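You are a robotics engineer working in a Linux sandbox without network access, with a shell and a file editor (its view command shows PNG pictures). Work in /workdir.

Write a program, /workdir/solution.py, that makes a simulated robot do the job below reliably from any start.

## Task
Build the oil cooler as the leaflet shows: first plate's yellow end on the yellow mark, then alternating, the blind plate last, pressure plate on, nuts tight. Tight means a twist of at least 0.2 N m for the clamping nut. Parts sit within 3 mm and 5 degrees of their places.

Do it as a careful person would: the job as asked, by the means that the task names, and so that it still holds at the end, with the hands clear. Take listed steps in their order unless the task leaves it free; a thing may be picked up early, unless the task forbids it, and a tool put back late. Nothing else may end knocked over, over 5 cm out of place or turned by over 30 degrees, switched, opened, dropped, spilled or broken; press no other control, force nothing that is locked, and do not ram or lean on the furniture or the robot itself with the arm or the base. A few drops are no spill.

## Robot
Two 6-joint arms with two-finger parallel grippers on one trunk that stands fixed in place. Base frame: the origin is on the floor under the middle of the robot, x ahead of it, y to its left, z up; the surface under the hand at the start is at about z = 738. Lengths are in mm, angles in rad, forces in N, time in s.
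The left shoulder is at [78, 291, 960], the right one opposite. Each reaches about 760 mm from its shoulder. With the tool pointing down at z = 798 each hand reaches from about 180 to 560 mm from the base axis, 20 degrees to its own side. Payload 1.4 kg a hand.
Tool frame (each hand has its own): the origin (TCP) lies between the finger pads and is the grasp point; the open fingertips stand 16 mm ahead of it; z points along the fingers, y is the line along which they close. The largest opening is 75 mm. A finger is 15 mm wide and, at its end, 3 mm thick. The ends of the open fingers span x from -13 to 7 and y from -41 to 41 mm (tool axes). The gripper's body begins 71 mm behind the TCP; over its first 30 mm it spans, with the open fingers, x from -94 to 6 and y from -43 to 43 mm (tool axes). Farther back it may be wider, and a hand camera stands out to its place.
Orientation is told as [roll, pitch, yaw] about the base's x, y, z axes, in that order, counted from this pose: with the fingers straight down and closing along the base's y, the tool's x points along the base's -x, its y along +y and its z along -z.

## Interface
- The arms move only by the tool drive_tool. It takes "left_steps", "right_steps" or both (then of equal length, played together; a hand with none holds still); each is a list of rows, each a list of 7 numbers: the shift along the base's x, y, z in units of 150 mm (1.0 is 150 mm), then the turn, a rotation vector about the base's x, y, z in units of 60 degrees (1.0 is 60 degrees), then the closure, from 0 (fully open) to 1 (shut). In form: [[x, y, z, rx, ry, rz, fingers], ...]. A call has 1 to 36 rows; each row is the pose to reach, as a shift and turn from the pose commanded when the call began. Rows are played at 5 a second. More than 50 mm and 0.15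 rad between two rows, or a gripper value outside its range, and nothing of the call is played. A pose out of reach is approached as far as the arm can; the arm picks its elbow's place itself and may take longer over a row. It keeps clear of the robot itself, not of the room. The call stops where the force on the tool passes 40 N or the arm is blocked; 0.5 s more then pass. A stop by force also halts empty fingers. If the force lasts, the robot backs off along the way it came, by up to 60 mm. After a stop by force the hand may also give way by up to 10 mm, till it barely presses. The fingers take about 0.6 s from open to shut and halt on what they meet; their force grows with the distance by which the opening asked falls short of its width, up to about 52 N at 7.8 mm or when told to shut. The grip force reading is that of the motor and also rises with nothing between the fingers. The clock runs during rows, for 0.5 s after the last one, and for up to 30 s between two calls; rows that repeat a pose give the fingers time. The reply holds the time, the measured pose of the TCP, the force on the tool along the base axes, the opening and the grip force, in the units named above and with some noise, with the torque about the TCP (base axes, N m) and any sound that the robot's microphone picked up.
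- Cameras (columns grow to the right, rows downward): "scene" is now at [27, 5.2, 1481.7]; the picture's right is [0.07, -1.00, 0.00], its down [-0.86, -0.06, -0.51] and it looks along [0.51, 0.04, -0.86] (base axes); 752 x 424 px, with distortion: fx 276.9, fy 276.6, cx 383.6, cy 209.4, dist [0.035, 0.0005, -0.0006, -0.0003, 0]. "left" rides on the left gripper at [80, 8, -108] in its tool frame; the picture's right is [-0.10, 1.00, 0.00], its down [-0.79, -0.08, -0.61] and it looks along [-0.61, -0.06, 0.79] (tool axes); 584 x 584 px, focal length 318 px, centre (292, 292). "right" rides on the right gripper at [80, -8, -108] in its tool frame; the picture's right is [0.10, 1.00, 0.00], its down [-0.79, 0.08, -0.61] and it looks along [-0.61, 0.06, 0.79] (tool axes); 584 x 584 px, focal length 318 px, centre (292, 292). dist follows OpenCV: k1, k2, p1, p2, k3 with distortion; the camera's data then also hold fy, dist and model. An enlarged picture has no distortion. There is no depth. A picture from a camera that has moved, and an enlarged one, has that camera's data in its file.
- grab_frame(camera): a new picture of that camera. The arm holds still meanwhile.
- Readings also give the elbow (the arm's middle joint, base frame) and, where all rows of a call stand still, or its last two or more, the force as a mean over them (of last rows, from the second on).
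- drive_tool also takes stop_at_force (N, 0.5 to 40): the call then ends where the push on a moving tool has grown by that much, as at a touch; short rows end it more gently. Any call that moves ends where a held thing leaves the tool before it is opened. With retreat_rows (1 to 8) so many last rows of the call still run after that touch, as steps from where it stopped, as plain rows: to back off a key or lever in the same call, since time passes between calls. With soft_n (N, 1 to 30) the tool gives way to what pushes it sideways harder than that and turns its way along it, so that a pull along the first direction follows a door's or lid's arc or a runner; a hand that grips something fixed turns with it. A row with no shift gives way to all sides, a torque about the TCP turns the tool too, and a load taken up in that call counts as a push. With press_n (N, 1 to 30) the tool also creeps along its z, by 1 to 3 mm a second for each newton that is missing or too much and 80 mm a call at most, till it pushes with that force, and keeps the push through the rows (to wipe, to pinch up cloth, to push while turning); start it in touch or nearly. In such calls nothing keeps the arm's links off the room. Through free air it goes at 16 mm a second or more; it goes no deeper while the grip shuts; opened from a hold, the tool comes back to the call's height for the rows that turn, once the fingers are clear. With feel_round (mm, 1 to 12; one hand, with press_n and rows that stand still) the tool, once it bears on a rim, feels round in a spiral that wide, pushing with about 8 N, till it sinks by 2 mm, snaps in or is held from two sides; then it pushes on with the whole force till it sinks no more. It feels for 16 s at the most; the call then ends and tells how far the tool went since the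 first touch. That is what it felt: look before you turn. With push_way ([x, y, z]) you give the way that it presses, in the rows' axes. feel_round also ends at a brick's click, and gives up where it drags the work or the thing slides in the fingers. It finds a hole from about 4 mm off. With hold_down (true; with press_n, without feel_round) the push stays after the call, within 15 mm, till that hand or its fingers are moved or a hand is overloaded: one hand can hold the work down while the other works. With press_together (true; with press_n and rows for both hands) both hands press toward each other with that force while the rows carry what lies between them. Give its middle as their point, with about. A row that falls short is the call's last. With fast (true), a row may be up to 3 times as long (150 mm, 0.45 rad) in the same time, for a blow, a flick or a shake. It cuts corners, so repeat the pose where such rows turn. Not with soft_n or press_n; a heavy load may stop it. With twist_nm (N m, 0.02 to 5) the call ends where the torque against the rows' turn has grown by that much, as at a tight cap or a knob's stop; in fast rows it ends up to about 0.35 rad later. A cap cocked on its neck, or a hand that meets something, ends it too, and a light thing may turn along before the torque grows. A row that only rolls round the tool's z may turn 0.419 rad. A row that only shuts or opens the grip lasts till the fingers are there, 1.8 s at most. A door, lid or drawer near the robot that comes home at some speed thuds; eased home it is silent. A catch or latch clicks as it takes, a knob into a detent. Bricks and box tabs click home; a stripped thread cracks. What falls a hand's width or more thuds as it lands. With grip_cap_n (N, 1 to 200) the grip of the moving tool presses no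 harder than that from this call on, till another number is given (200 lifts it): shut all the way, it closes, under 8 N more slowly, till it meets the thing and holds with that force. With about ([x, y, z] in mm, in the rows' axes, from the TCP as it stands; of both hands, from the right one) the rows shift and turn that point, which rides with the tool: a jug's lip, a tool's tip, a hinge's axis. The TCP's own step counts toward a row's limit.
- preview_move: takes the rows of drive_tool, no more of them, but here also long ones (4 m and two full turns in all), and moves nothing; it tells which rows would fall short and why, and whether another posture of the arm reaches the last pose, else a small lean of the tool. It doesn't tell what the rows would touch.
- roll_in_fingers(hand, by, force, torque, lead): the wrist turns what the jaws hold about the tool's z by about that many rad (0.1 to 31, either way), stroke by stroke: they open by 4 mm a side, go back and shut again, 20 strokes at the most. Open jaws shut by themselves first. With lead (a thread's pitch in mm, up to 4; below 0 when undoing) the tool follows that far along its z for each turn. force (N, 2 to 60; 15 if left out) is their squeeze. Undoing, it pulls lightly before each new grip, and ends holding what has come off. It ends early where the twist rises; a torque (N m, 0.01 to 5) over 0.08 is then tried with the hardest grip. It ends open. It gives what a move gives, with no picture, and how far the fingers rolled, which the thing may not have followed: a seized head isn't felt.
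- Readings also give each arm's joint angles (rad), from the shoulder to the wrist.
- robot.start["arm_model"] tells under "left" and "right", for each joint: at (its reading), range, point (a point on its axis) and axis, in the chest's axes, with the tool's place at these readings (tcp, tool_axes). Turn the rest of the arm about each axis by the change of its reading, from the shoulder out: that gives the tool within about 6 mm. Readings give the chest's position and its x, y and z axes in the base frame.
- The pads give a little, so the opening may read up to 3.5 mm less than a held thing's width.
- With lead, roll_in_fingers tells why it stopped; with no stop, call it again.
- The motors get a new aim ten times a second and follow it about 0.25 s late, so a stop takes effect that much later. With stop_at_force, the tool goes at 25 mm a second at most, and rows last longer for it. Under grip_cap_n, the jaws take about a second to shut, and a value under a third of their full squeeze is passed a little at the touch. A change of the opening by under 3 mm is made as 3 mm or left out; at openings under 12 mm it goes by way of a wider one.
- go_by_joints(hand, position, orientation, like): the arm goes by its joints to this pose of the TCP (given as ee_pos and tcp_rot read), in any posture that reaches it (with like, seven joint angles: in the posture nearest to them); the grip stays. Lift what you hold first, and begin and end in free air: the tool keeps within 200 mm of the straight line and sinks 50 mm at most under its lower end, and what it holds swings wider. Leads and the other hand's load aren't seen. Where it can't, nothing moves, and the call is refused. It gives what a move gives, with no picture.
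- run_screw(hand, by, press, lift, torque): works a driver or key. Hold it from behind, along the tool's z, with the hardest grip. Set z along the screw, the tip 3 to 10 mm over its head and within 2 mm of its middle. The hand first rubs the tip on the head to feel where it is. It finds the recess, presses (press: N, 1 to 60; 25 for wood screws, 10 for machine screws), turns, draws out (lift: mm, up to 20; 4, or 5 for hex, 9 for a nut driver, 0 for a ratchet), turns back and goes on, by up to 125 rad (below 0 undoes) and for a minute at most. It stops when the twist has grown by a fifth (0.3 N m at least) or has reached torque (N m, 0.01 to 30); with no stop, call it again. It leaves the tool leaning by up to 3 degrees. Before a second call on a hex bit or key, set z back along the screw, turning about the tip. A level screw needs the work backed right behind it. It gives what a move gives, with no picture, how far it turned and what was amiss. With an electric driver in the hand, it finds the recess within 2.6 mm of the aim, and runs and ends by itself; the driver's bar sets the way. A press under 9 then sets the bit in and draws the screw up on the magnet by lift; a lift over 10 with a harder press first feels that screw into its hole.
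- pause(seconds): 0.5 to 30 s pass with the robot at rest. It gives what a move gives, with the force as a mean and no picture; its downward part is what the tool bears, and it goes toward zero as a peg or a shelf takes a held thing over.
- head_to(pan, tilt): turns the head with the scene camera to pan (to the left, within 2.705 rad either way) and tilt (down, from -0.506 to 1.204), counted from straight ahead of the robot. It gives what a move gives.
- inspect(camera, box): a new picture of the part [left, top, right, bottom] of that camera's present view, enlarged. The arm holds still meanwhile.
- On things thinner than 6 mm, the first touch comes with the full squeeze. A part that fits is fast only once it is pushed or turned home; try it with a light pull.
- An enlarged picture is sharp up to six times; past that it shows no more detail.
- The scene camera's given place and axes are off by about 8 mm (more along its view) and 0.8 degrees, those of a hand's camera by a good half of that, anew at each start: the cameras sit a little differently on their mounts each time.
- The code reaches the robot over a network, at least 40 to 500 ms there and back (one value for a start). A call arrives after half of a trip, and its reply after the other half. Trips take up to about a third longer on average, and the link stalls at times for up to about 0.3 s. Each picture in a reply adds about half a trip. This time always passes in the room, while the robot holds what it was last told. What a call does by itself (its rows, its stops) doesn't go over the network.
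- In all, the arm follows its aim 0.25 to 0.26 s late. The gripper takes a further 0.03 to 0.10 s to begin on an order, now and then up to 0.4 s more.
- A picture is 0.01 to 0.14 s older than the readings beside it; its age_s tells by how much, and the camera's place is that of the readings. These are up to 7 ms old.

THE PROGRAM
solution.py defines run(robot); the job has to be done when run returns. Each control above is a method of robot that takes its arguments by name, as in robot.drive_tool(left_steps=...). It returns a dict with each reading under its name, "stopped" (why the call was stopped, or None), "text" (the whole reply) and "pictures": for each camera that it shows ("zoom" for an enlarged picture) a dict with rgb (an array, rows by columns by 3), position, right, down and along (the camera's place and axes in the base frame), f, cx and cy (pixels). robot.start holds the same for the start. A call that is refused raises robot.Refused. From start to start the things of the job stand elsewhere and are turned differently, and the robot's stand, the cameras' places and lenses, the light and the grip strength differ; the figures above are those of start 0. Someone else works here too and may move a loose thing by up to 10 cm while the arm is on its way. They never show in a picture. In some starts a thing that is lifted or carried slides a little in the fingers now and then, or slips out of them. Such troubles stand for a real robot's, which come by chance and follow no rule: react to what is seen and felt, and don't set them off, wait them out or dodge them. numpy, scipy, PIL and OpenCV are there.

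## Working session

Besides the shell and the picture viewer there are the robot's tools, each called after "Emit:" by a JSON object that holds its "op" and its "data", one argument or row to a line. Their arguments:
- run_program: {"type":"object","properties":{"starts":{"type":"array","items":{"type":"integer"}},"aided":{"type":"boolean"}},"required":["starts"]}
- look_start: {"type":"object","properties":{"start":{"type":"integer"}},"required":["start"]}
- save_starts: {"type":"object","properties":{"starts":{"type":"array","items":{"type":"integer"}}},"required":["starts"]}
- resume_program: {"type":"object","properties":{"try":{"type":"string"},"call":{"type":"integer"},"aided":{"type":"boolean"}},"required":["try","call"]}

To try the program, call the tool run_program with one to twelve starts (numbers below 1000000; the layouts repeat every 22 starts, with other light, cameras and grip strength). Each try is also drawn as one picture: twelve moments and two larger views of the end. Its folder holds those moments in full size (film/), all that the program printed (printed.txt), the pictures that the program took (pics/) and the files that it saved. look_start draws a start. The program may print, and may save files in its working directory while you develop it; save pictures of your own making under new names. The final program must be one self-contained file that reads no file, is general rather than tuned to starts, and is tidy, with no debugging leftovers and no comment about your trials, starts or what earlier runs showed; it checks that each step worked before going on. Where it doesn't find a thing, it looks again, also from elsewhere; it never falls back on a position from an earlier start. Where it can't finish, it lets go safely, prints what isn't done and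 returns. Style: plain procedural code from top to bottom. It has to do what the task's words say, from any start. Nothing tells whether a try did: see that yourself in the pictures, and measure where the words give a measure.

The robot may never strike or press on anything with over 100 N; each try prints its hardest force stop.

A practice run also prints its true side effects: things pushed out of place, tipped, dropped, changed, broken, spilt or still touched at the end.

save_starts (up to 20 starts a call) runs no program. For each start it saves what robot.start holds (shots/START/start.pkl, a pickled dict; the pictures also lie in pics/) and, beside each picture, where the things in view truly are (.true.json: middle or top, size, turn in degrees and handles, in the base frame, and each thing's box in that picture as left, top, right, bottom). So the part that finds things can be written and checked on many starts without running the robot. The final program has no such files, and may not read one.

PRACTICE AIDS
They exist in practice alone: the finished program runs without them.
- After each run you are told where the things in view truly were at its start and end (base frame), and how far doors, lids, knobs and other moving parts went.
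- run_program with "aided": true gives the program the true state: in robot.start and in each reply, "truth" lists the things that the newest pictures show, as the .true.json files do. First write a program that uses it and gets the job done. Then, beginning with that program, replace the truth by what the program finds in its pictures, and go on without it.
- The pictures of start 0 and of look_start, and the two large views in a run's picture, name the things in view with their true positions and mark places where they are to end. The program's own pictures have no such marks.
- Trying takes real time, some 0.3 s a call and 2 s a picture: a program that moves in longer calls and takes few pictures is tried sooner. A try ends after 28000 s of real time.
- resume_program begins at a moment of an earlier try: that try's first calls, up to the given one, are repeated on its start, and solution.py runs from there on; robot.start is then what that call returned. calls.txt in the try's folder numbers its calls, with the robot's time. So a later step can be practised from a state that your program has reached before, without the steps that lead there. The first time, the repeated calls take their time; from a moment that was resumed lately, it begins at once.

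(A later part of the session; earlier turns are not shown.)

```bash
cd /workdir; cat src/g_nuts.py src/h_job.py src/z_debug.py; cat dev/e20.py; cat dev/w.py
```

```text
# ---------------------------------------------------------------- the nuts

PITCH = 1.25
THREAD = 7.7                # how far a nut runs down its stud
NUT_OPENING = 40.0
SWEEP_STEP = 8 * DEG
TWIST = 0.3                 # N m: the 0.2 that make a nut tight, and the friction in the wrist


def nut_seat(stud, turn=0.0):
    return pose([*stud, COVER_TOP + NUT_HEIGHT], rz(turn))


def set_nut_on(hand, base, seats):
    """Lowers the held nut until the stud's tip has gone into it."""
    arm, on_tip = arms[hand], ON_TIPS["nut"]
    _, seat, _ = seating(hand, "nut", arm["hold"], seats)

    def tool_at(height):
        return over_seat(base, seat, height) @ arm["hold"]

    travel(hand, within_reach(hand, tool_at(on_tip + 12)), carry_height("nut"))
    for _ in range(8):
        look_at_held(hand, "nut")
        with contextlib.suppress(Unseen):
            base = look_at_base(hand_picture(hand), base, world["top"])
        nut = inv(base) @ tool_pose(hand) @ inv(arm["hold"])
        note("nut at", nut[:3, 3] - [*seat[:2, 3], on_tip], truth("nut", tool_pose(hand)[:3, 3]))  #dbg
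        if nut[2, 3] < on_tip - 3 and norm((nut - seat)[:2, 3]) < 4:
            let_go(hand)
            return
        if nut[2, 3] < on_tip + 6:
            move(hand, raised(tool_pose(hand), on_tip + 8 - nut[2, 3]))
        settle(hand, tool_at(on_tip + 4), (0.8, 2, 0.7))
        follow(hand, [tool_at(on_tip - depth) for depth in (0, 3, 6, 9)])
    raise Trouble("the nut does not go onto its stud")


def around_nut(stud, yaw, tilt):
    R = facing(yaw, tilt)
    return pose(apply(world["base"], [*stud, COVER_TOP + 9]) - R @ [1, 0, TIP], R)


def widest_sweep(stud):
    """The hand that can turn the nut on a stud the farthest in one stroke, and its poses along that stroke."""
    best = None, []
    for tilt, hand in itertools.product(np.arange(-14, -39, -4) * DEG, SIDE):
        poses = [around_nut(stud, yaw, tilt) for yaw in np.arange(np.pi, -np.pi, -SWEEP_STEP)]
        for reached, stretch in itertools.groupby(poses, lambda T: spare_reach(hand, T) > 18):
            sweep = list(stretch)
            if reached and len(sweep) > len(best[1]) + 1:
                best = hand, sweep
    if len(best[1]) < 4:
        raise Trouble("no hand can turn the nut")
    return best


def approach_nut(stud, height):
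    """Brings the open fingers around the nut on a stud; gives the hand and its poses along a stroke."""
    hand, sweep = widest_sweep(stud)
    nut, over = raised(world["base"] @ nut_seat(stud), height), raised(sweep[len(sweep) // 2], height + 26)
    make_ready(hand, NUT_OPENING)
    travel(hand, within_reach(hand, over), carry_height("nut"))
    seen = home_in(hand, nut, inv(nut) @ over, lambda near: look_at_lying(hand, "nut", near, 22))
    sweep = [pose((seen - nut)[:3, 3]) @ T for T in sweep]
    settle(hand, raised(sweep[len(sweep) // 2], height + 18), (2, 3, 1))
    move(hand, sweep[len(sweep) // 2], 8)
    return hand, sweep


def swing(hand, sweep, goal):
    """Turns the open fingers about the nut, to the pose of the sweep with this number."""
    nearest = int(np.argmin([norm(gap(T, tool_pose(hand))[3:]) for T in sweep]))
    if nearest != goal:
        follow(hand, sweep[goal:nearest:2 * np.sign(nearest - goal)][::-1], fast=True)
    settle(hand, sweep[goal], (2, 2.5, 1), 3)


def turn_nut(hand, sweep, stops):
    """One clockwise stroke by these poses of the sweep, cut short once the nut has resisted three times.

    Tells how far it went, and the twist at each stop."""
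    arm, twists = arms[hand], []
    swing(hand, sweep, stops[0])
    set_fingers(hand, 0)
    if not 22.5 < arm["opening"] < 28.5:
        raise Trouble("the fingers did not close on the nut")
    start = heading(tool_pose(hand))
    try:
        for first, last in itertools.pairwise(stops):
            follow(hand, sweep[first + 1:last + 1])
            twists.append(arm["torque"][2])
            if sum(twist > TWIST for twist in twists) == 3:
                break
    except Trouble as stop:
        if "left the tool" not in str(stop):        # which is how fingers that skid over the knurl are reported
            raise
    turned = (start - heading(tool_pose(hand)) + 1) % (2 * np.pi) - 1
    note("stroke", turned / DEG, np.array(twists), DBG["last"][hand + "_grasp_force"])  #dbg
    set_fingers(hand, NUT_OPENING)
    return turned, twists


def gap_under_nut(pic, stud):
    """How far the nut on a stud stands over the cover: where the line of sight to it meets the stud's axis."""
    seat = look_at_base(pic, world["base"], world["top"]) @ nut_seat(stud)
    T, quality = max((find_nut(pic, raised(seat, height), 3) for height in (0, 4, 8)), key=lambda nut: nut[1])
    eye, nut = apply(inv(seat), [pic["pose"][:3, 3], T[:3, 3]])
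    sight = (nut - eye) / norm((nut - eye)[:2])
    on_axis = nut - sight * (nut[:2] @ sight[:2])
    note("GAP", on_axis, quality, truth("nut", seat[:3, 3]))  #dbg
    if quality < 0.6 or norm(on_axis[:2]) > 4:
        raise Trouble("the nut is not seen on its stud")
    return on_axis[2]


def run_nut_down(stud):
    """Turns a nut down until it is about to touch the cover."""
    before = [np.inf] * 3
    while (height := gap_under_nut(cooler_picture(), stud)) > 1.5:
        if height > before[-3] - 0.5:
            raise Trouble("the nut does not run down its stud")
        before.append(height)
        hand, sweep = approach_nut(stud, height)
        to_go = min(height, THREAD) / PITCH * 2 * np.pi
        for _ in range(40):
            turned, twists = turn_nut(hand, sweep, (0, min(int(to_go / SWEEP_STEP), len(sweep) - 1)))
            to_go -= turned
            if max(twists, default=TWIST) > 0.8 * TWIST or to_go < 3 * SWEEP_STEP:
                break


def tighten_nut(stud):
    """Turns a nut until it keeps resisting; tells whether it was tight already."""
    (hand, sweep), twists = approach_nut(stud, 0), []
    for _ in range(20):
        twists += turn_nut(hand, sweep, range(max(0, len(sweep) // 2 - 7), len(sweep), 2)[:8])[1]
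        if sum(twist > TWIST for twist in twists[-6:]) >= 3:
            return max(twists[:2]) > TWIST
    raise Trouble("the nut does not get tight")


# ---------------------------------------------------------------- the job

def clear_hands():
    """Puts back what a hand still holds, and takes both hands away."""
    keep_readings(world["robot"].pause(seconds=0.5))
    for hand, arm in arms.items():
        if arm["grip"] and arm["opening"] > arm["grip"]["width"] - 5:
            with contextlib.suppress(Trouble):
                put_down(hand, *arm["taken"])
        arm.update(grip=None, load=0.0)
        if not is_parked(hand):
            set_fingers(hand, min(75, arm["opening"] + 10))
            withdraw(hand)


def persist(step, *arguments):
    """Does a step. After any trouble it frees the hands, looks over the table anew and tries again."""
    missing = False
    for attempt in range(10):
        try:
            if attempt:
                clear_hands()
                survey(by_hand=missing or attempt > 2)
            return step(*arguments, attempt)
        except (Trouble, world["robot"].Refused) as trouble:
            print(f"Looking again: {trouble}.")
            note("TROUBLE", trouble, truth(""))  #dbg
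            missing = isinstance(trouble, Missing)
    raise Trouble("the step failed ten times")


def take(kind, blind, seats):
    """Gets a part into a hand that can bring it onto one of the seats; gives that hand and the base as it sees it."""
    for _ in range(8):
        parts = [part for part in world["parts"][kind] if part["blind"] == blind]
        part, hand, grip, rest = next_move(kind, parts, seats)
        note("PLAN", kind, seats[0][:3, 3], part["pose"], hand, grip["hold"], rest if rest is not None else "")  #dbg
        make_ready(hand, grip["opening"])
        base = sight_seat(hand, kind, grip, seats) if rest is None else None
        planned = part["pose"]
        try:
            seen = reach_down(hand, kind, part, grip)
        except Moved:
            continue
        if not grip["width"]:
            push(hand, seen @ grip["hold"], (rest - planned)[:3, 3])
            survey()
            continue
        pick_up(hand, kind, part, grip, seen)
        if rest is None:
            return hand, base
        put_down(hand, kind, rest)
        world["parts"][kind].append(dict(part, pose=rest))
        if kind == "nut":
            survey()
    raise Trouble(f"the {kind} did not come within reach")


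def fit_plate(kind, blind, seats, attempt):
    if attempt:
        pic = cooler_picture()
        if any(is_seated(pic, kind, seat) for seat in seats):
            return
    stack_part(*take(kind, blind, seats), kind, seats)


def fit_nut(stud, attempt):
    seats = [nut_seat(stud, turn * DEG) for turn in range(0, 360, 15)]
    if stud not in world["studs taken"]:
        set_nut_on(*take("nut", False, seats), seats)
        world["studs taken"].append(stud)
    run_nut_down(stud)


def tighten_nuts(attempt):
    """Goes round the nuts crosswise until all of them are found tight, since each of them eases the others."""
    for stud in STUDS if attempt else ():
        fit_nut(stud, attempt)
    if not any(all([tighten_nut(stud) for stud in STUDS]) for _ in range(4)):
        raise Trouble("the nuts do not stay tight")
    pic = cooler_picture()
    if max(gap_under_nut(pic, stud) for stud in STUDS) > 1.5:
        raise Trouble("a nut is not down on the pressure plate")


def get_ready():
    for hand in SIDE:
        park(hand)
    find_base()
    calibrate()
    map_clutter(survey())
    plates, covers = [[part["pose"] for part in world["parts"][kind]] for kind in ("plate", "cover")]
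    spots = [(A + B)[:2, 3] / 2 for A, B in itertools.combinations(plates, 2) if norm((A - B)[:2, 3]) < 100]
    spots += [apply(T, [x, 0, 0])[:2] for T in covers for x in (-70, 0, 70)]
    world["rests"] = dict(plate=[raised(levelled(T), world["table"] + PLATE_ON_RAILS - T[2, 3]) for T in plates],
                          cover=covers, nut=[pose([*spot, world["table"] + NUT_HEIGHT]) for spot in spots])


def run(robot):
    begin(robot)
    steps = [("finding the parts", get_ready, ())]
    for k in range(9):
        seat = pose([0, 0, (k + 0.5) * PLATE_STEP], rz(k * np.pi))
        name = f"channel plate {k + 1}" if k < 8 else "the blind plate"
        steps.append((name, persist, (fit_plate, "plate", k == 8, [seat])))
    seats = [pose([0, 0, COVER_TOP], rz(turn)) for turn in (0, np.pi)]
    steps.append(("the pressure plate", persist, (fit_plate, "cover", False, seats)))
    back_first = sorted(STUDS, key=lambda stud: stud[1])
    steps += [(f"nut {k + 1}", persist, (fit_nut, stud)) for k, stud in enumerate(back_first)]
    steps.append(("tightening the nuts", persist, (tighten_nuts,)))
    steps = steps[resumed(robot):]  #dbg
    try:
        while steps:
            _, step, arguments = steps[0]
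            step(*arguments)
            del steps[0]
            checkpoint(16 - len(steps))  #dbg
    except (Trouble, robot.Refused) as trouble:
        print(f"Stopped: {trouble}. Not done: {', '.join(step[0] for step in steps)}.")
    try:
        clear_hands()
    except (Trouble, robot.Refused) as trouble:
        print(f"The hands could not be taken away: {trouble}.")
    fetch_picture("scene"); note("FINAL", truth("plate"), truth("nut"))  #dbg

# ---- development only
import pickle, time, traceback
np.set_printoptions(suppress=True, linewidth=250, precision=2)
DBG = dict(calls=[], pics=[], trace=[], n=0, t0=time.time(), truth=None, last=None)
def fmt(a):
    if isinstance(a, (float, np.floating)): return "%.2f" % a
    if isinstance(a, np.ndarray) and a.shape == (4, 4): return str(np.r_[a[:3, 3], Rotation.from_matrix(a[:3, :3]).as_euler("xyz") / DEG])
    if isinstance(a, (list, tuple)): return "(" + ", ".join(fmt(b) for b in a) + ")"
    return str(a)
def note(*a):
    with open("notes.txt", "a") as f: print("[c%d p%d %ds]" % (DBG["n"], len(DBG["pics"]) - 1, time.time() - DBG["t0"]), *[fmt(b) for b in a], file=f)
def trace(tag, **k): DBG["trace"].append(dict(tag=tag, call=DBG["n"], pic=len(DBG["pics"]) - 1, **k))
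def checkpoint(name, **k):
    pickle.dump(({a: b for a, b in world.items() if a != "robot"}, arms, k), open("state_%s.pkl" % name, "wb")); note("CHECKPOINT", name)
def restore(robot, path):
    w, a, k = pickle.load(open(path, "rb")); world.update(w, robot=robot); arms.update(a); return k
RESUME = None
_begin = begin
def begin(robot):
    if RESUME is None: _begin(robot)
def resumed(robot):
    if RESUME is None: return 0
    restore(robot, "/workdir/runs/%s/state_%d.pkl" % RESUME[:2]); DBG["n"] = RESUME[2]; return RESUME[1]
def truth(name, near=None):
    t = [x for x in DBG["truth"] or [] if name in x["name"]]
    if near is not None and t: t = [min(t, key=lambda x: norm(np.array(x["centre"]) - near))]
    return [(x["centre"], x["yaw"], x["tilt"]) for x in t]
class Spy:
    def __init__(self, robot): self.r = robot; self.start = robot.start; self.Refused = robot.Refused
    def __getattr__(self, name):
        def call(**k):
            r = getattr(self.r, name)(**k); DBG["n"] += 1
            if r.get("truth"): DBG["truth"] = r["truth"]
            if "time_s" in r: DBG["last"] = r
            DBG["calls"].append((name, k, {a: b for a, b in r.items() if a != "pictures"}))
            if "sound" in r["text"] or "heard" in r["text"]: note("SOUND", [l for l in r["text"].split("\n") if "sound" in l or "heard" in l])
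            for p in r.get("pictures", {}).values():
                DBG["pics"].append(dict(p, rgb=cv2.imencode(".jpg", p["rgb"][..., ::-1], [1, 96, cv2.IMWRITE_JPEG_SAMPLING_FACTOR, cv2.IMWRITE_JPEG_SAMPLING_FACTOR_444])[1], cam=k.get("camera"), call=DBG["n"], truth=r.get("truth"), opening={h: a.get("opening") for h, a in arms.items()}))
            return r
        return call
_run = run
def run(robot):
    try: _run(Spy(robot))
    except Exception: note(traceback.format_exc()); print(traceback.format_exc()[-700:])
    note("END", DBG["last"] and DBG["last"]["time_s"])
    pickle.dump(dict(DBG, arms=arms, world={a: b for a, b in world.items() if a != "robot"}), open("dbg.pkl", "wb"))

def run(robot):
    def show(tag, r):
        p = robot.grab_frame(camera="left"); s = robot.inspect(camera="scene", box=[290, 130, 432, 210])
        T = {t["name"] + str(t["size"]): t for x in (p, s) for t in x.get("truth") or [] if "blind" in t["name"] or ("rest" in t["name"] and max(t["size"]) < 200)}
        note(tag, r["left_ee_pos"], r["left_tcp_rot"], r["left_gripper_width"], r["left_grasp_force"], r["left_ft_force"], r["left_torque"], r["stopped"], [(t["name"], t["centre"], t["yaw"], t["tilt"]) for t in T.values()])
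    show("start", robot.start)
    show("shut", robot.drive_tool(left_steps=[[0, 0, 0, 0, 0, 0, 1]] * 2))
    show("lift", robot.drive_tool(left_steps=[[0, 0, k * 7 / 150, 0, 0, 0, 1] for k in (1, 2, 3)]))
# loads the solution's modules into one namespace for offline tests
import glob,pickle,time,sys
for f in sorted(glob.glob('/workdir/src/[a-y]_*.py')): exec(compile(open(f).read(),f,'exec'))
from u import load,sheet
np.set_printoptions(suppress=True,linewidth=200,precision=2)
def note(*a,**k): pass
def draw(pic,model,T,im=None,k=1):
    im=cv2.resize(pic['rgb'],None,fx=k,fy=k,interpolation=cv2.INTER_CUBIC) if im is None else im
    C=inv(pic['pose'])@T
    m=match(pic,model,C,2)
    if m:
      for u,f,w in zip(pixels(pic,apply(C,m[0])),m[2],m[3]):
        cv2.circle(im,tuple(int(x) for x in np.round(((u+.5)*k-.5)*4)),4,(0,255,0) if w>.5 and norm(u-f)<1 else (255,0,0),-1,cv2.LINE_AA,2)
    return im
def dbg(run):
    D=pickle.load(open(glob.glob('/workdir/runs/%s*/dbg.pkl'%run)[0] if 'start' not in run else '/workdir/runs/%s/dbg.pkl'%run,'rb'));return D
def rgb(D,i): return np.ascontiguousarray(cv2.imdecode(D['pics'][i]['rgb'],1)[...,::-1])
def trace(*a,**k): pass
def hpic(D,i):
    p=dict(D['pics'][i],rgb=rgb(D,i));h=p['cam']
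    if h=='scene': return prepare(p,D['world']['scene']['pose'])
    arms.update(D['arms']);a=arms[h];a['play']=0;a['read']=camera_pose(p)@inv(a['given mount']);tool=tool_pose(h);a['opening']=p['opening'][h]
    return mask_gripper(prepare(p,tool@a['mount']),tool,p['opening'][h])
def layout(n):
    import zlib,copy
    global _L
    if '_L' not in globals(): _L=pickle.loads(zlib.decompress(open('/workdir/dev/layouts.z','rb').read()))
    s,W,A=copy.deepcopy(_L[n]);world.update(W);arms.update(A);return s
```

```bash
cd /workdir; ls runs | tail -45; grep -h "PLAN" runs/04[78]_*/notes.txt | awk '{$1="";print}' | head -150
```

```text
045_start12
045_start14
045_start327
045_start332
045_start333
045_start345
045_start349
046_start204
047_start12
047_start14
047_start201
047_start313
047_start327
047_start331
047_start332
047_start333
047_start345
047_start349
047_start353
047_start369
048_start396
048_start397
048_start398
048_start400
048_start402
048_start403
048_start404
048_start405
048_start406
048_start407
048_start409
048_start412
049_start20
049_start21
049_start501
049_start502
049_start503
049_start504
049_start505
049_start509
049_start511
049_start518
049_start520
049_start521
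050_start502
 p29 255s] PLAN plate [0. 0. 2.] [526. 305.85 752.84 -0.11 0.09 93.87] left [ 5.48 -0. 6.06 180. 31. -0. ]
 p37 296s] PLAN plate [0. 0. 6.] [438.37 299.89 752.69 -0.09 0.1 93.87] left [ -5.48 0. 6.06 180. 31. 180. ]
 p45 347s] PLAN plate [ 0. 0. 10.] [350.65 293.96 752.57 -0.08 0.09 93.88] left [ 5.48 -0. 6.06 180. 31. -0. ]
 p53 402s] PLAN plate [ 0. 0. 14.] [ 388.54 -172.73 753.74 -0.03 -0.03 85.55] right [ -4.15 0. 6.62 180. -15. -0. ] [ 388.54 -172.73 753.51 0. 0. -94.45]
 p57 441s] PLAN plate [ 0. 0. 14.] [ 388.54 -172.73 753.51 0. 0. -94.45] left [ -5.48 0. 6.06 180. 31. 180. ]
 p65 496s] PLAN plate [ 0. 0. 18.] [ 476.2 -179.61 753.87 -0.05 -0.03 85.57] right [ -5.48 0.7 2.97 -174.17 30.87 -177. ]
 p73 545s] PLAN plate [ 0. 0. 22.] [ 564.09 -186.62 753.47 -0.09 -0.07 85.62] right [ -1. 0. 7.3 180. 0. -0. ] [ 388.54 -172.73 753.51 0. 0. -94.45]
 p77 580s] PLAN plate [ 0. 0. 22.] [ 388.54 -172.73 753.51 0. 0. -94.45] left [ -5.48 0. 6.06 180. 31. 180. ]
 p85 641s] PLAN plate [ 0. 0. 26.] [613.94 311.94 752.57 -0.11 0.01 93.91] left [ 90.55 18.61 4.04 -171.88 9.9 -178.59] [526. 305.85 753.51 0. 0. 93.87]
 p89 669s] PLAN plate [ 0. 0. 26.] [526. 305.85 753.51 0. 0. 93.87] left [ 5.48 -0. 6.06 180. 31. -0. ]
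 p102 741s] PLAN plate [ 0. 0. 26.] [526.99 305.28 752.64 -0.11 0.07 94.98] left [ 5.48 -0. 6.06 180. 31. -0. ]
 p110 790s] PLAN plate [ 0. 0. 30.] [ 651.57 -193.47 753.84 -0.05 -0.03 85.59] right [-90.55 19.08 2.84 167.82 9.78 -2.1 ] [ 564.09 -186.62 753.51 0. 0. 85.62]
 p115 826s] PLAN plate [ 0. 0. 30.] [ 564.09 -186.62 753.51 0. 0. 85.62] right [ -1. 0. 7.3 180. 0. -0. ] [ 388.54 -172.73 753.51 0. 0. -94.45]
 p119 861s] PLAN plate [ 0. 0. 30.] [ 388.54 -172.73 753.51 0. 0. -94.45] left [ -5.48 0. 6.06 180. 31. 180. ]
 p127 912s] PLAN plate [ 0. 0. 34.] [642.98 65.02 753.42 -0.06 -0.08 98.39] left [ 96.85 -15.4 1.23 -165.14 -19.38 174.97] [526. 305.85 753.51 0. 0. 93.87]
 p133 952s] PLAN plate [ 0. 0. 34.] [526. 305.85 753.51 0. 0. 93.87] left [ 5.48 -0. 6.06 180. 31. -0. ]
 p141 996s] PLAN cover [ 0. 0. 44.] [375.75 53.02 745.1 -0.18 0.08 89.21] left [ 7.14 -0. 19.07 180. 40. -0. ]
 p149 1039s] PLAN nut [-52. -37. 60.] [443.62 444.25 755.73 0.22 0.7 76.46] left [ -3.02 5.24 1.76 180. 34. 120. ]
 p164 1394s] PLAN nut [ 52. -37. 60.] [543.28 459.46 756.01 0.66 0.12 134.02] left [ 2.45 4.24 2.33 180. 28. 60. ]
 p176 1614s] PLAN nut [52. 37. 60.] [ 409.8 -312.46 755.46 0.25 -0.32 49.37] right [ 0. 7.14 1.07 180. 40. 90. ]
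 p188 1786s] PLAN nut [-52. 37. 60.] [ 679.81 -325.17 753.93 0.01 0.2 -0.03] right [ -7.14 0. 1.07 180. 40. 180. ]
 p200 1830s] PLAN nut [-52. 37. 60.] [ 676.66 -324.57 753.7 0.06 0.19 0.01] right [ -7.14 0. 1.07 180. 40. 180. ]
 p29 237s] PLAN plate [0. 0. 2.] [537.45 314.91 761.11 -0.08 0.05 86.13] left [ 4.49 -0. 6.49 180. 26. -0. ]
 p37 278s] PLAN plate [0. 0. 6.] [449.48 320.63 761.44 -0.07 0.06 86.13] left [ -4.49 0. 6.49 180. 26. 180. ]
 p45 319s] PLAN plate [ 0. 0. 10.] [361.79 326.49 761.48 -0.02 0.08 86.12] left [ 4.49 -0. 6.49 180. 26. -0. ]
 p53 371s] PLAN plate [ 0. 0. 14.] [ 348.75 -162.61 761.6 -0.02 -0.01 88.35] right [ -1. 0. 7.3 180. 0. -0. ] [ 348.75 -162.61 761.5 0. 0. -91.65]
 p57 406s] PLAN plate [ 0. 0. 14.] [ 348.75 -162.61 761.5 0. 0. -91.65] left [ -5.48 0. 6.06 180. 31. 180. ]
 p65 452s] PLAN plate [ 0. 0. 18.] [ 436.4 -165.1 762.04 -0.01 -0.04 88.39] left [ 5.48 0.7 2.97 174.17 30.87 -3. ]
 p73 492s] PLAN plate [ 0. 0. 22.] [ 524.31 -167.64 761.97 -0.03 -0.05 88.41] right [ 3.27 -0. 6.9 180. 20. -0. ] [ 348.75 -162.61 761.5 0. 0. -91.65]
 p77 527s] PLAN plate [ 0. 0. 22.] [ 348.75 -162.61 761.5 0. 0. -91.65] left [ -5.48 0. 6.06 180. 31. 180. ]
 p85 569s] PLAN plate [ 0. 0. 26.] [ 612.45 -170.29 761.56 -0.01 -0. 88.37] right [-90.55 18.32 4.62 173.91 9.94 -1.06] [ 348.75 -162.61 761.5 0. 0. 88.35]
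 p89 594s] PLAN plate [ 0. 0. 26.] [ 348.75 -162.61 761.5 0. 0. 88.35] left [ 5.48 -0. 6.06 180. 31. -0. ]
 p97 642s] PLAN plate [ 0. 0. 30.] [625.49 309.16 760.77 -0.1 0.03 86.18] left [ 88.43 18.8 3.06 -169.37 19.68 -176.38] [449.48 320.63 761.5 0. 0. 86.13]
 p101 666s] PLAN plate [ 0. 0. 30.] [449.48 320.63 761.5 0. 0. 86.13] left [ -4.49 0. 6.49 180. 26. 180. ]
 p109 713s] PLAN plate [ 0. 0. 34.] [625.91 97.65 761.01 -0.05 0.02 95.73] left [ 98.72 17.83 3.06 -175.38 -29.92 177.69] [449.48 320.63 761.5 0. 0. 86.13]
 p113 741s] PLAN plate [ 0. 0. 34.] [449.48 320.63 761.5 0. 0. 86.13] left [ 4.49 -0. 6.49 180. 26. -0. ]
 p121 779s] PLAN cover [ 0. 0. 44.] [370.21 88.82 753.62 -0.22 0.05 95.15] left [ 5.28 -0. 20.15 180. 30. -0. ]
 p130 817s] PLAN nut [-52. -37. 60.] [375.26 455.47 760.22 -0.14 0.02 0. ] left [ -6.05 0. 1.76 180. 34. 180. ]
 p142 1050s] PLAN nut [ 52. -37. 60.] [663.74 458.92 760.81 -0.17 0.21 0.02] left [ -6.9 -1.85 1.07 -180. 40. -165. ]
 p154 1273s] PLAN nut [52. 37. 60.] [ 348.01 -310.25 760.18 -0.06 -0.07 0.01] right [ -5.05 5.05 1.07 180. 40. 135. ]
 p166 1439s] PLAN nut [-52. 37. 60.] [ 554.82 -344.1 760.16 0.01 0.18 0. ] right [ -4.89 0. 2.33 180. 28. 180. ]
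 p29 222s] PLAN plate [0. 0. 2.] [478.12 385.69 754.68 -0.08 0.08 94.48] left [ 3.27 -0. 6.9 180. 20. -0. ]
 p37 257s] PLAN plate [0. 0. 6.] [390.43 378.66 754.79 -0.07 0.07 94.5 ] left [ -3.27 0. 6.9 180. 20. 180. ]
 p45 292s] PLAN plate [ 0. 0. 10.] [ 351.78 -138.03 755.58 0.03 0. 95.05] left [ 3.27 -0. 6.9 180. 20. -0. ]
 p53 336s] PLAN plate [ 0. 0. 14.] [302.82 371.8 754.73 -0.05 0.13 94.49] left [ -3.27 0. 6.9 180. 20. 180. ]
 p61 373s] PLAN plate [ 0. 0. 18.] [ 439.29 -130.34 755.7 0.01 -0.04 95.07] left [ 5.48 -0. 6.06 180. 31. -0. ]
 p69 406s] PLAN plate [ 0. 0. 22.] [565.89 392.69 754.43 -0.08 0.07 94.47] left [ -3.27 0. 6.9 180. 20. 180. ]
 p77 448s] PLAN plate [ 0. 0. 26.] [ 526.94 -122.68 755.52 -0.07 -0.04 95.08] right [ -3.27 0. 6.9 180. 20. 180. ] [ 351.78 -138.03 755.01 0. 0. 95.05]
 p81 473s] PLAN plate [ 0. 0. 26.] [ 351.78 -138.03 755.01 0. 0. 95.05] left [ 3.27 -0. 6.9 180. 20. -0. ]
 p89 511s] PLAN plate [ 0. 0. 30.] [ 614.61 -115.05 755.32 -0.08 -0.07 95.12] right [-90.55 18.87 3.44 169.85 9.85 -1.75] [ 526.94 -122.68 755.01 0. 0. 95.08]
 p93 535s] PLAN plate [ 0. 0. 30.] [ 526.94 -122.68 755.01 0. 0. 95.08] right [ -2.01 0. 7.18 180. 14. 180. ] [ 439.29 -130.34 755.01 0. 0. -84.93]
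 p97 565s] PLAN plate [ 0. 0. 30.] [ 439.29 -130.34 755.01 0. 0. -84.93] left [ -5.48 0. 6.06 180. 31. 180. ]
 p105 608s] PLAN plate [ 0. 0. 34.] [591.46 167.48 753.93 0.15 -0. 95.77] left [ 90.55 17.61 5.75 -177.97 9.99 -179.65] [478.12 385.69 755.01 0. 0. 94.48]
 p109 633s] PLAN plate [ 0. 0. 34.] [478.12 385.69 755.01 0. 0. 94.48] left [ 3.27 -0. 6.9 180. 20. -0. ]
 p118 671s] PLAN cover [ 0. 0. 44.] [339.09 139.66 747.22 -0.08 0.09 94.23] left [ 3.27 -0. 20.9 180. 20. -0. ]
 p126 703s] PLAN nut [-52. -37. 60.] [390.86 506.54 753.64 -0.2 0.15 -0. ] left [ -3.19 -1.84 2.78 180. 22. -150. ]
 p138 900s] PLAN nut [ 52. -37. 60.] [531.21 532.39 753.84 -0.26 0.17 -0. ] left [ -3.19 -1.84 2.78 180. 22. -150. ]
 p150 1079s] PLAN nut [52. 37. 60.] [ 646.57 -261.83 754.17 0.01 0.08 0. ] right [ -7.14 0. 1.07 180. 40. 180. ]
 p162 1235s] PLAN nut [-52. 37. 60.] [ 550.06 -292.82 754.02 0.04 0.13 -0. ] right [ -4.72 1.27 2.33 180. 28. 165. ]
 p29 187s] PLAN plate [0. 0. 2.] [549.37 260.54 762.4 -0.16 0.05 90.05] left [ 5.48 -0. 6.06 180. 31. -0. ]
 p37 226s] PLAN plate [0. 0. 6.] [461.25 260.28 762.65 -0.09 0.05 90.1 ] left [ -5.48 0. 6.06 180. 31. 180. ]
 p45 273s] PLAN plate [ 0. 0. 10.] [373.31 260.14 762.63 -0.08 0.12 90.03] left [ 5.48 -0. 6.06 180. 31. -0. ]
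 p53 312s] PLAN plate [ 0. 0. 14.] [ 479.39 -231.33 764.12 -0.03 -0.06 96.65] right [ 5.48 -0. 6.06 180. 31. -0. ]
 p61 360s] PLAN plate [ 0. 0. 18.] [ 392.15 -241.4 763.98 0.03 -0.02 96.62] right [ -5.48 0. 6.06 180. 31. 180. ]
 p69 401s] PLAN plate [ 0. 0. 22.] [ 566.84 -221.34 763.89 -0.08 -0.06 96.66] right [ -3.27 0. 6.9 180. 20. 180. ] [ 479.39 -231.33 763.17 0. 0. 96.65]
 p73 425s] PLAN plate [ 0. 0. 22.] [ 479.39 -231.33 763.17 0. 0. 96.65] right [ 5.48 -0. 6.06 180. 31. -0. ]
 p81 472s] PLAN plate [ 0. 0. 26.] [637.13 260.56 762.66 -0.14 0.04 90.06] left [ 90.55 18.87 3.44 -169.85 9.85 -178.25] [549.37 260.54 763.17 0. 0. 90.05]
 p85 497s] PLAN plate [ 0. 0. 26.] [549.37 260.54 763.17 0. 0. 90.05] left [ 5.48 -0. 6.06 180. 31. -0. ]
 p93 540s] PLAN plate [ 0. 0. 30.] [ 654.11 -211.31 763.91 -0.03 -0.05 96.68] right [-88.43 19.17 1.89 165.14 19.38 -5.03] [ 479.39 -231.33 763.17 0. 0. 96.65]
 p97 562s] PLAN plate [ 0. 0. 30.] [ 479.39 -231.33 763.17 0. 0. 96.65] right [ 5.48 -0. 6.06 180. 31. -0. ]
 p105 615s] PLAN plate [ 0. 0. 34.] [655.71 43. 762.12 -0.17 -0. 87.89] left [ 94.82 19.37 1.57 -163.77 -9.61 177.22] [549.37 260.54 763.17 0. 0. 90.05]
 p116 664s] PLAN plate [ 0. 0. 34.] [649.63 122.66 762.44 -0.13 0.02 86.45] left [ 105. 19.21 12.06 -160. 0. -180. ] [647.77 92.72 762.44 -0.13 0.02 86.45]
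 p125 707s] PLAN plate [ 0. 0. 34.] [650.14 99.67 762.8 -0.19 0.09 91.24] left [ 105. 19.21 12.06 -160. 0. -180. ] [650.79 69.68 762.8 -0.19 0.09 91.24]
 p134 748s] PLAN plate [ 0. 0. 34.] [654.69 77.46 762.32 -0.18 0.02 95.69] left [ 96.85 18.46 2.98 -171.49 -19.8 177.1 ] [549.37 260.54 763.17 0. 0. 90.05]
 p138 769s] PLAN plate [ 0. 0. 34.] [549.37 260.54 763.17 0. 0. 90.05] left [ 5.48 -0. 6.06 180. 31. -0. ]
 p146 810s] PLAN cover [ 0. 0. 44.] [408.86 -1.91 754.83 -0.17 0.04 95.89] left [ 7.99 -0. 18.4 180. 45. -0. ]
 p154 842s] PLAN nut [-52. -37. 60.] [532.46 410.29 762.78 -0.22 0.19 0.01] left [ -6.9 -1.85 1.07 -180. 40. -165. ]
 p167 1105s] PLAN nut [ 52. -37. 60.] [422.4 397.61 762.62 -0.17 0.18 0.01] left [ -4.72 -1.27 2.33 -180. 28. -165. ]
 p179 1338s] PLAN nut [52. 37. 60.] [ 452.95 -399.21 762.62 0.09 0.16 0. ] right [ -5.84 1.57 1.76 180. 34. 165. ]
 p190 1379s] PLAN nut [52. 37. 60.] [ 455.08 -400.6 762.38 0.05 0.06 0. ] right [ -5.84 1.57 1.76 180. 34. 165. ]
 p202 1563s] PLAN nut [-52. 37. 60.] [ 566.61 -414.63 762.6 0.05 0.19 -0.01] right [ -3.56 0.95 2.78 180. 22. 165. ]
 p205 1573s] PLAN nut [-52. 37. 60.] [ 563.53 -414.04 759.57 -0.17 0.53 -0.02] right [ -3.19 1.84 2.78 180. 22. 150. ]
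 p217 1617s] PLAN nut [-52. 37. 60.] [ 591.11 -492.18 763.3 0.16 0.16 0.02] right [ -1.85 6.9 1.07 180. 40. 105. ]
 p229 1674s] PLAN nut [-52. 37. 60.] [ 684.63 -437.11 747.81 -179.93 -0.01 180. ] right [ 5.94 1.58 -14.32 -0.09 -41.99 15.06] [ 435.78 -242.08 759.35 141.52 -66.74 -49.06]
 p253 1820s] PLAN nut [-52. 37. 60.] [ 435.12 -241.53 760.48 84.39 87.29 -5.85] right [ -8.38 0.39 0.05 180. 59.74 177.3 ] [ 435.77 -234.54 765.06 0.86 17.71 92.83]
 p262 1873s] PLAN nut [-52. 37. 60.] [ 441.25 -239.43 762.51 0.11 0.09 -0. ] right [ -3.56 -0.95 2.78 -180. 22. -165. ]
 p29 270s] PLAN plate [0. 0. 2.] [ 424.78 -104.75 760.88 -0.04 -0.02 82.35] left [ 5.48 -0. 6.06 180. 31. -0. ]
 p37 307s] PLAN plate [0. 0. 6.] [496.49 372.69 761.01 -0.03 0.02 80.32] left [ -5.48 0. 6.06 180. 31. 180. ]
 p45 354s] PLAN plate [ 0. 0. 10.] [337.59 -93.02 761.04 -0.03 0.02 82.33] left [ 5.48 -0. 6.06 180. 31. -0. ]
 p53 392s] PLAN plate [ 0. 0. 14.] [409.92 387.48 761.05 -0.04 0.03 80.31] left [ -5.48 0. 6.06 180. 31. 180. ]
 p61 435s] PLAN plate [ 0. 0. 18.] [583.21 357.97 760.88 -0.06 -0. 80.3 ] left [ -2.01 0.79 4.08 -174.85 13.95 -178.76]
 p69 479s] PLAN plate [ 0. 0. 22.] [ 511.98 -116.51 760.79 -0.08 -0.08 82.42] right [ -3.27 0. 6.9 180. 20. 180. ] [337.59 -93.02 761.18 0. 0. 82.33]
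 p73 505s] PLAN plate [ 0. 0. 22.] [337.59 -93.02 761.18 0. 0. 82.33] left [ 2.01 -0. 7.18 180. 14. -0. ]
 p81 550s] PLAN plate [ 0. 0. 26.] [ 599.42 -128.33 760.41 -0.07 -0.08 82.41] right [ -5.48 0.7 2.97 -174.17 30.87 -177. ] [ 424.78 -104.75 761.18 0. 0. 82.35]
 p85 574s] PLAN plate [ 0. 0. 26.] [ 424.78 -104.75 761.18 0. 0. 82.35] left [ 5.48 -0. 6.06 180. 31. -0. ]
 p93 623s] PLAN plate [ 0. 0. 30.] [670.05 343.32 760.63 -0.06 0.03 80.32] left [-88.43 19.58 2.31 163.03 19.19 -5.73] [583.21 357.97 761.18 0. 0. 80.3 ]
 p97 645s] PLAN plate [ 0. 0. 30.] [583.21 357.97 761.18 0. 0. 80.3 ] left [ -5.48 0. 6.06 180. 31. 180. ]
 p105 695s] PLAN plate [ 0. 0. 34.] [646.02 137.1 760.58 -0.09 -0.01 84.23] left [ 90.55 19.47 1.9 -163.77 9.61 -177.22] [496.49 372.69 761.18 0. 0. 80.32]
 p109 721s] PLAN plate [ 0. 0. 34.] [496.49 372.69 761.18 0. 0. 80.32] left [ 2.01 -0. 7.18 180. 14. -0. ]
 p118 766s] PLAN cover [ 0. 0. 44.] [386.9 134.6 752.87 -0.2 0.1 78.12] left [ 7.99 -0. 18.4 180. 45. -0. ]
 p126 802s] PLAN nut [-52. -37. 60.] [533.1 500.95 762.82 0.04 0.18 -21.3 ] left [ -4.28 -4.28 1.76 -180. 34. -135. ]
 p139 1041s] PLAN nut [ 52. -37. 60.] [633.66 485.29 763.8 -0.44 0.09 -75.69] left [ -0. -7.14 1.07 180. 40. -90. ]
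 p151 1261s] PLAN nut [52. 37. 60.] [ 346.1 -264.49 760.54 0.06 0.12 -0.01] left [ -3.57 6.18 1.07 180. 40. 120. ]
 p163 1424s] PLAN nut [-52. 37. 60.] [ 520.17 -264.13 763.39 0.22 0.05 55.93] right [ -3.46 3.46 2.33 180. 28. 135. ]
 p29 228s] PLAN plate [0. 0. 2.] [492.78 259.31 760.58 -0.09 0.03 85.54] left [ 5.48 -0. 6.06 180. 31. -0. ]
 p37 266s] PLAN plate [0. 0. 6.] [405.16 266.11 760.58 -0.04 0.03 85.55] left [ -5.48 0. 6.06 180. 31. 180. ]
 p45 307s] PLAN plate [ 0. 0. 10.] [ 538.04 -232.6 761.18 -0.06 -0.1 88.72] right [ -5.48 0. 6.06 180. 31. 180. ]
 p53 360s] PLAN plate [ 0. 0. 14.] [ 450.25 -230.53 761.16 0. -0.07 88.68] right [ 5.48 -0. 6.06 180. 31. -0. ]
 p61 406s] PLAN plate [ 0. 0. 18.] [580.44 252.57 760.28 -0.13 0.04 85.55] left [ 5.48 0.7 2.97 174.17 30.87 -3. ]
 p70 449s] PLAN plate [ 0. 0. 22.] [ 362.42 -228.44 761.15 0.05 -0.03 88.65] right [ 4.49 -0.73 3.4 -174.44 25.89 2.43]
 p78 500s] PLAN plate [ 0. 0. 26.] [ 626.03 -234.77 760.92 -0.07 -0.08 88.74] right [-90.55 18.61 4.04 171.88 9.9 -1.41] [ 538.04 -232.6 760.44 0. 0. 88.72]
 p82 519s] PLAN plate [ 0. 0. 26.] [ 538.04 -232.6 760.44 0. 0. 88.72] right [ -5.48 0. 6.06 180. 31. 180. ]
 p90 560s] PLAN plate [ 0. 0. 30.] [668.07 245.77 760.44 -0.11 0.04 85.57] left [ 88.43 20.02 2.68 -160.93 18.98 -173.58] [492.78 259.31 760.44 0. 0. 85.54]
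 p94 582s] PLAN plate [ 0. 0. 30.] [492.78 259.31 760.44 0. 0. 85.54] left [ -5.48 0. 6.06 180. 31. 180. ]
 p102 620s] PLAN plate [ 0. 0. 34.] [649.56 -27.28 760.74 -0.1 -0.01 86.46] right [-94.82 19.01 2.5 167.82 -9.78 2.1 ] [ 538.04 -232.6 760.44 0. 0. 88.72]
 p106 643s] PLAN plate [ 0. 0. 34.] [ 538.04 -232.6 760.44 0. 0. 88.72] right [ -5.48 0. 6.06 180. 31. 180. ]
 p114 685s] PLAN cover [ 0. 0. 44.] [401.1 2.41 752.56 -0.11 0.02 93.98] right [ -7.99 0. 18.4 180. 45. 180. ]
 p122 719s] PLAN nut [-52. -37. 60.] [ 527.24 -369.62 759.24 0.13 0.16 0. ] right [ -5.84 1.57 1.76 180. 34. 165. ]
 p134 990s] PLAN nut [ 52. -37. 60.] [608.55 382.83 762.5 -0.05 0.08 109.14] left [ 1.57 5.84 1.76 180. 34. 75. ]
 p146 1200s] PLAN nut [52. 37. 60.] [427.06 441.61 759.5 -0.08 0.21 -0. ] left [ -2.14 -0.57 3.14 -180. 15. -165. ]
 p158 1366s] PLAN nut [-52. 37. 60.] [ 424.89 -385.05 759.19 0.01 0.1 0. ] right [ -3.68 0. 2.78 180. 22. 180. ]
 p29 250s] PLAN plate [0. 0. 2.] [547.15 329.68 760.04 -0.14 0.07 91.76] left [ 4.49 -0. 6.49 180. 26. -0. ]
 p37 285s] PLAN plate [0. 0. 6.] [459.03 326.69 760.37 -0.1 0.09 91.79] left [ -4.49 0. 6.49 180. 26. 180. ]
 p45 330s] PLAN plate [ 0. 0. 10.] [371.23 323.97 760.25 -0.08 0.09 91.77] left [ 4.49 -0. 6.49 180. 26. -0. ]
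 p53 373s] PLAN plate [ 0. 0. 14.] [ 391.19 -156.83 761.23 0.02 -0.01 100.55] right [ 3.27 -0. 6.9 180. 20. -0. ] [ 391.19 -156.83 760.71 0. 0. -79.45]
 p57 408s] PLAN plate [ 0. 0. 14.] [ 391.19 -156.83 760.71 0. 0. -79.45] left [ -5.48 0. 6.06 180. 31. 180. ]
 p65 448s] PLAN plate [ 0. 0. 18.] [ 477.68 -140.84 761.11 -0.01 -0.04 100.56] left [ 5.48 0.7 2.97 174.17 30.87 -3. ]
 p73 485s] PLAN plate [ 0. 0. 22.] [ 564.12 -124.76 760.91 -0.06 -0.06 100.59] right [-90.55 17.2 6.29 180. 10. -0. ] [ 391.19 -156.83 760.71 0. 0. -79.45]
 p77 517s] PLAN plate [ 0. 0. 22.] [ 391.19 -156.83 760.71 0. 0. -79.45] left [ -5.48 0. 6.06 180. 31. 180. ]
 p85 557s] PLAN plate [ 0. 0. 26.] [634.91 332.34 760.22 -0.09 0.06 91.76] left [ 88.43 18.8 3.06 -169.37 19.68 -176.38] [547.15 329.68 760.71 0. 0. 91.76]
 p89 577s] PLAN plate [ 0. 0. 26.] [547.15 329.68 760.71 0. 0. 91.76] left [ 4.49 -0. 6.49 180. 26. -0. ]
 p97 612s] PLAN plate [ 0. 0. 30.] [ 650.88 -108.78 760.49 -0.09 -0.02 100.58] right [-90.55 19.89 2.29 161.74 9.51 -3.12] [ 477.68 -140.84 760.71 0. 0. 100.56]
 p102 643s] PLAN plate [ 0. 0. 30.] [ 477.68 -140.84 760.71 0. 0. 100.56] right [ 3.27 -0. 6.9 180. 20. -0. ] [ 391.19 -156.83 760.71 0. 0. -79.45]
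 p106 674s] PLAN plate [ 0. 0. 30.] [ 391.19 -156.83 760.71 0. 0. -79.45] left [ -5.48 0. 6.06 180. 31. 180. ]
 p114 714s] PLAN plate [ 0. 0. 34.] [645.44 119.17 759.36 -0.09 -0.09 100.65] left [ 96.85 17.2 5.22 180. -20. 180. ] [459.03 326.69 760.71 0. 0. 91.79]
 p118 739s] PLAN plate [ 0. 0. 34.] [459.03 326.69 760.71 0. 0. 91.79] left [ 4.49 -0. 6.49 180. 26. -0. ]
 p126 772s] PLAN cover [ 0. 0. 44.] [373.48 80.84 752.48 -0.14 0.05 94.96] left [ 5.28 -0. 20.15 180. 30. -0. ]
 p135 807s] PLAN nut [-52. -37. 60.] [428.76 474.79 762.62 0.16 0.2 52.04] left [ -5.24 3.02 1.76 180. 34. 150. ]
 p147 1036s] PLAN nut [ 52. -37. 60.] [490.36 498.48 760.6 -0.13 0.21 -0. ] left [ -3.19 -1.84 2.78 180. 22. -150. ]
 p159 1225s] PLAN nut [52. 37. 60.] [ 413.08 -295.35 760.07 0.06 0.1 -0. ] right [ -5.05 5.05 1.07 180. 40. 135. ]
 p173 1389s] PLAN nut [-52. 37. 60.] [ 522.89 -317.39 763.13 -0.57 0.08 -175.78] right [ 1.57 -5.84 1.76 180. 34. -75. ]
 p176 1400s] PLAN nut [-52. 37. 60.] [ 522.04 -319.45 759.66 -0.35 0.1 -175.78] right [ -0. -6.05 1.76 -180. 34. -90. ]
 p29 242s] PLAN plate [0. 0. 2.] [477.14 385.74 754.93 -0.09 0.08 94.64] left [ 3.27 -0. 6.9 180. 20. -0. ]
 p37 277s] PLAN plate [0. 0. 6.] [389.66 378.64 754.82 -0.06 0.08 94.67] left [ -3.27 0. 6.9 180. 20. 180. ]
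 p45 325s] PLAN plate [ 0. 0. 10.] [ 352.5 -138.06 755.55 0.02 -0.01 95.21] left [ 3.27 -0. 6.9 180. 20. -0. ]
 p53 362s] PLAN plate [ 0. 0. 14.] [302.05 371.48 754.84 -0.02 0.08 94.66] left [ -3.27 0. 6.9 180. 20. 180. ]
 p61 405s] PLAN plate [ 0. 0. 18.] [ 440.02 -130.12 755.56 0. -0.04 95.24] left [ 5.48 -0. 6.06 180. 31. -0. ]
 p69 442s] PLAN plate [ 0. 0. 22.] [564.72 392.96 754.89 -0.11 0.08 94.65] left [ -3.27 0. 6.9 180. 20. 180. ]
 p77 486s] PLAN plate [ 0. 0. 26.] [ 527.55 -122.18 755.52 -0.06 -0.06 95.25] right [ -3.27 0. 6.9 180. 20. 180. ] [ 352.5 -138.06 754.91 0. 0. 95.21]
 p81 513s] PLAN plate [ 0. 0. 26.] [ 352.5 -138.06 754.91 0. 0. 95.21] left [ 3.27 -0. 6.9 180. 20. -0. ]
```

```bash
cd /workdir; cat > dev/ears.py <<'E'
import glob,re,sys,numpy as np
from scipy.spatial.transform import Rotation
np.set_printoptions(suppress=True,linewidth=200,precision=1)
rows=[]
for f in sorted(glob.glob('runs/%s_*/notes.txt'%sys.argv[1])):
    L=open(f).read().split('\n')
    for i,l in enumerate(L):
        if 'PLAN plate' in l:
            v=[np.array(x.split(),float) for x in re.findall(r'\[([-\d\. e]+)\]',l)]
            if abs(v[2][0])>80 and abs(v[2][0])<103 and v[2][2]<9:
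                R=Rotation.from_euler('xyz',v[2][3:],degrees=True).as_matrix()
                lean=np.degrees(np.arcsin(R[2,1]))
                rest=[]
                for m in L[i+1:]:
                    if 'PLAN' in m: break
                    if 'shut' in m or 'held' in m or 'TROUBLE' in m or 'MOVED' in m or 'low way' in m: rest.append(re.sub(r'\s+',' ',m.split('] ',1)[1])[:70].replace('held plate','H'))
                rows.append((abs(lean),f.split('/')[1],lean,np.sign(v[2][0]*v[2][1]),v[2][4],v[1][[0,1,5]],rest))
for r in sorted(rows,key=lambda r:r[0]):
    if r[0]>float(sys.argv[2]): print(r[1][:3]+r[1][9:].rjust(4),'%4.0f %2d %3.0f'%r[2:5],r[5].round(),' | '.join(r[6]))
print(np.histogram([r[0] for r in rows],np.arange(-1,24,2)))
E
python dev/ears.py '04[0-9]' 13
```

```text
Traceback (most recent call last):
  File "/workdir/dev/ears.py", line 16, in <module>
    if 'shut' in m or 'held' in m or 'TROUBLE' in m or 'MOVED' in m or 'low way' in m: rest.append(re.sub(r'\s+',' ',m.split('] ',1)[1])[:70].replace('held plate','H'))
                                                                                                                     ~~~~~~~~~~~~~~~^^^
IndexError: list index out of range
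```

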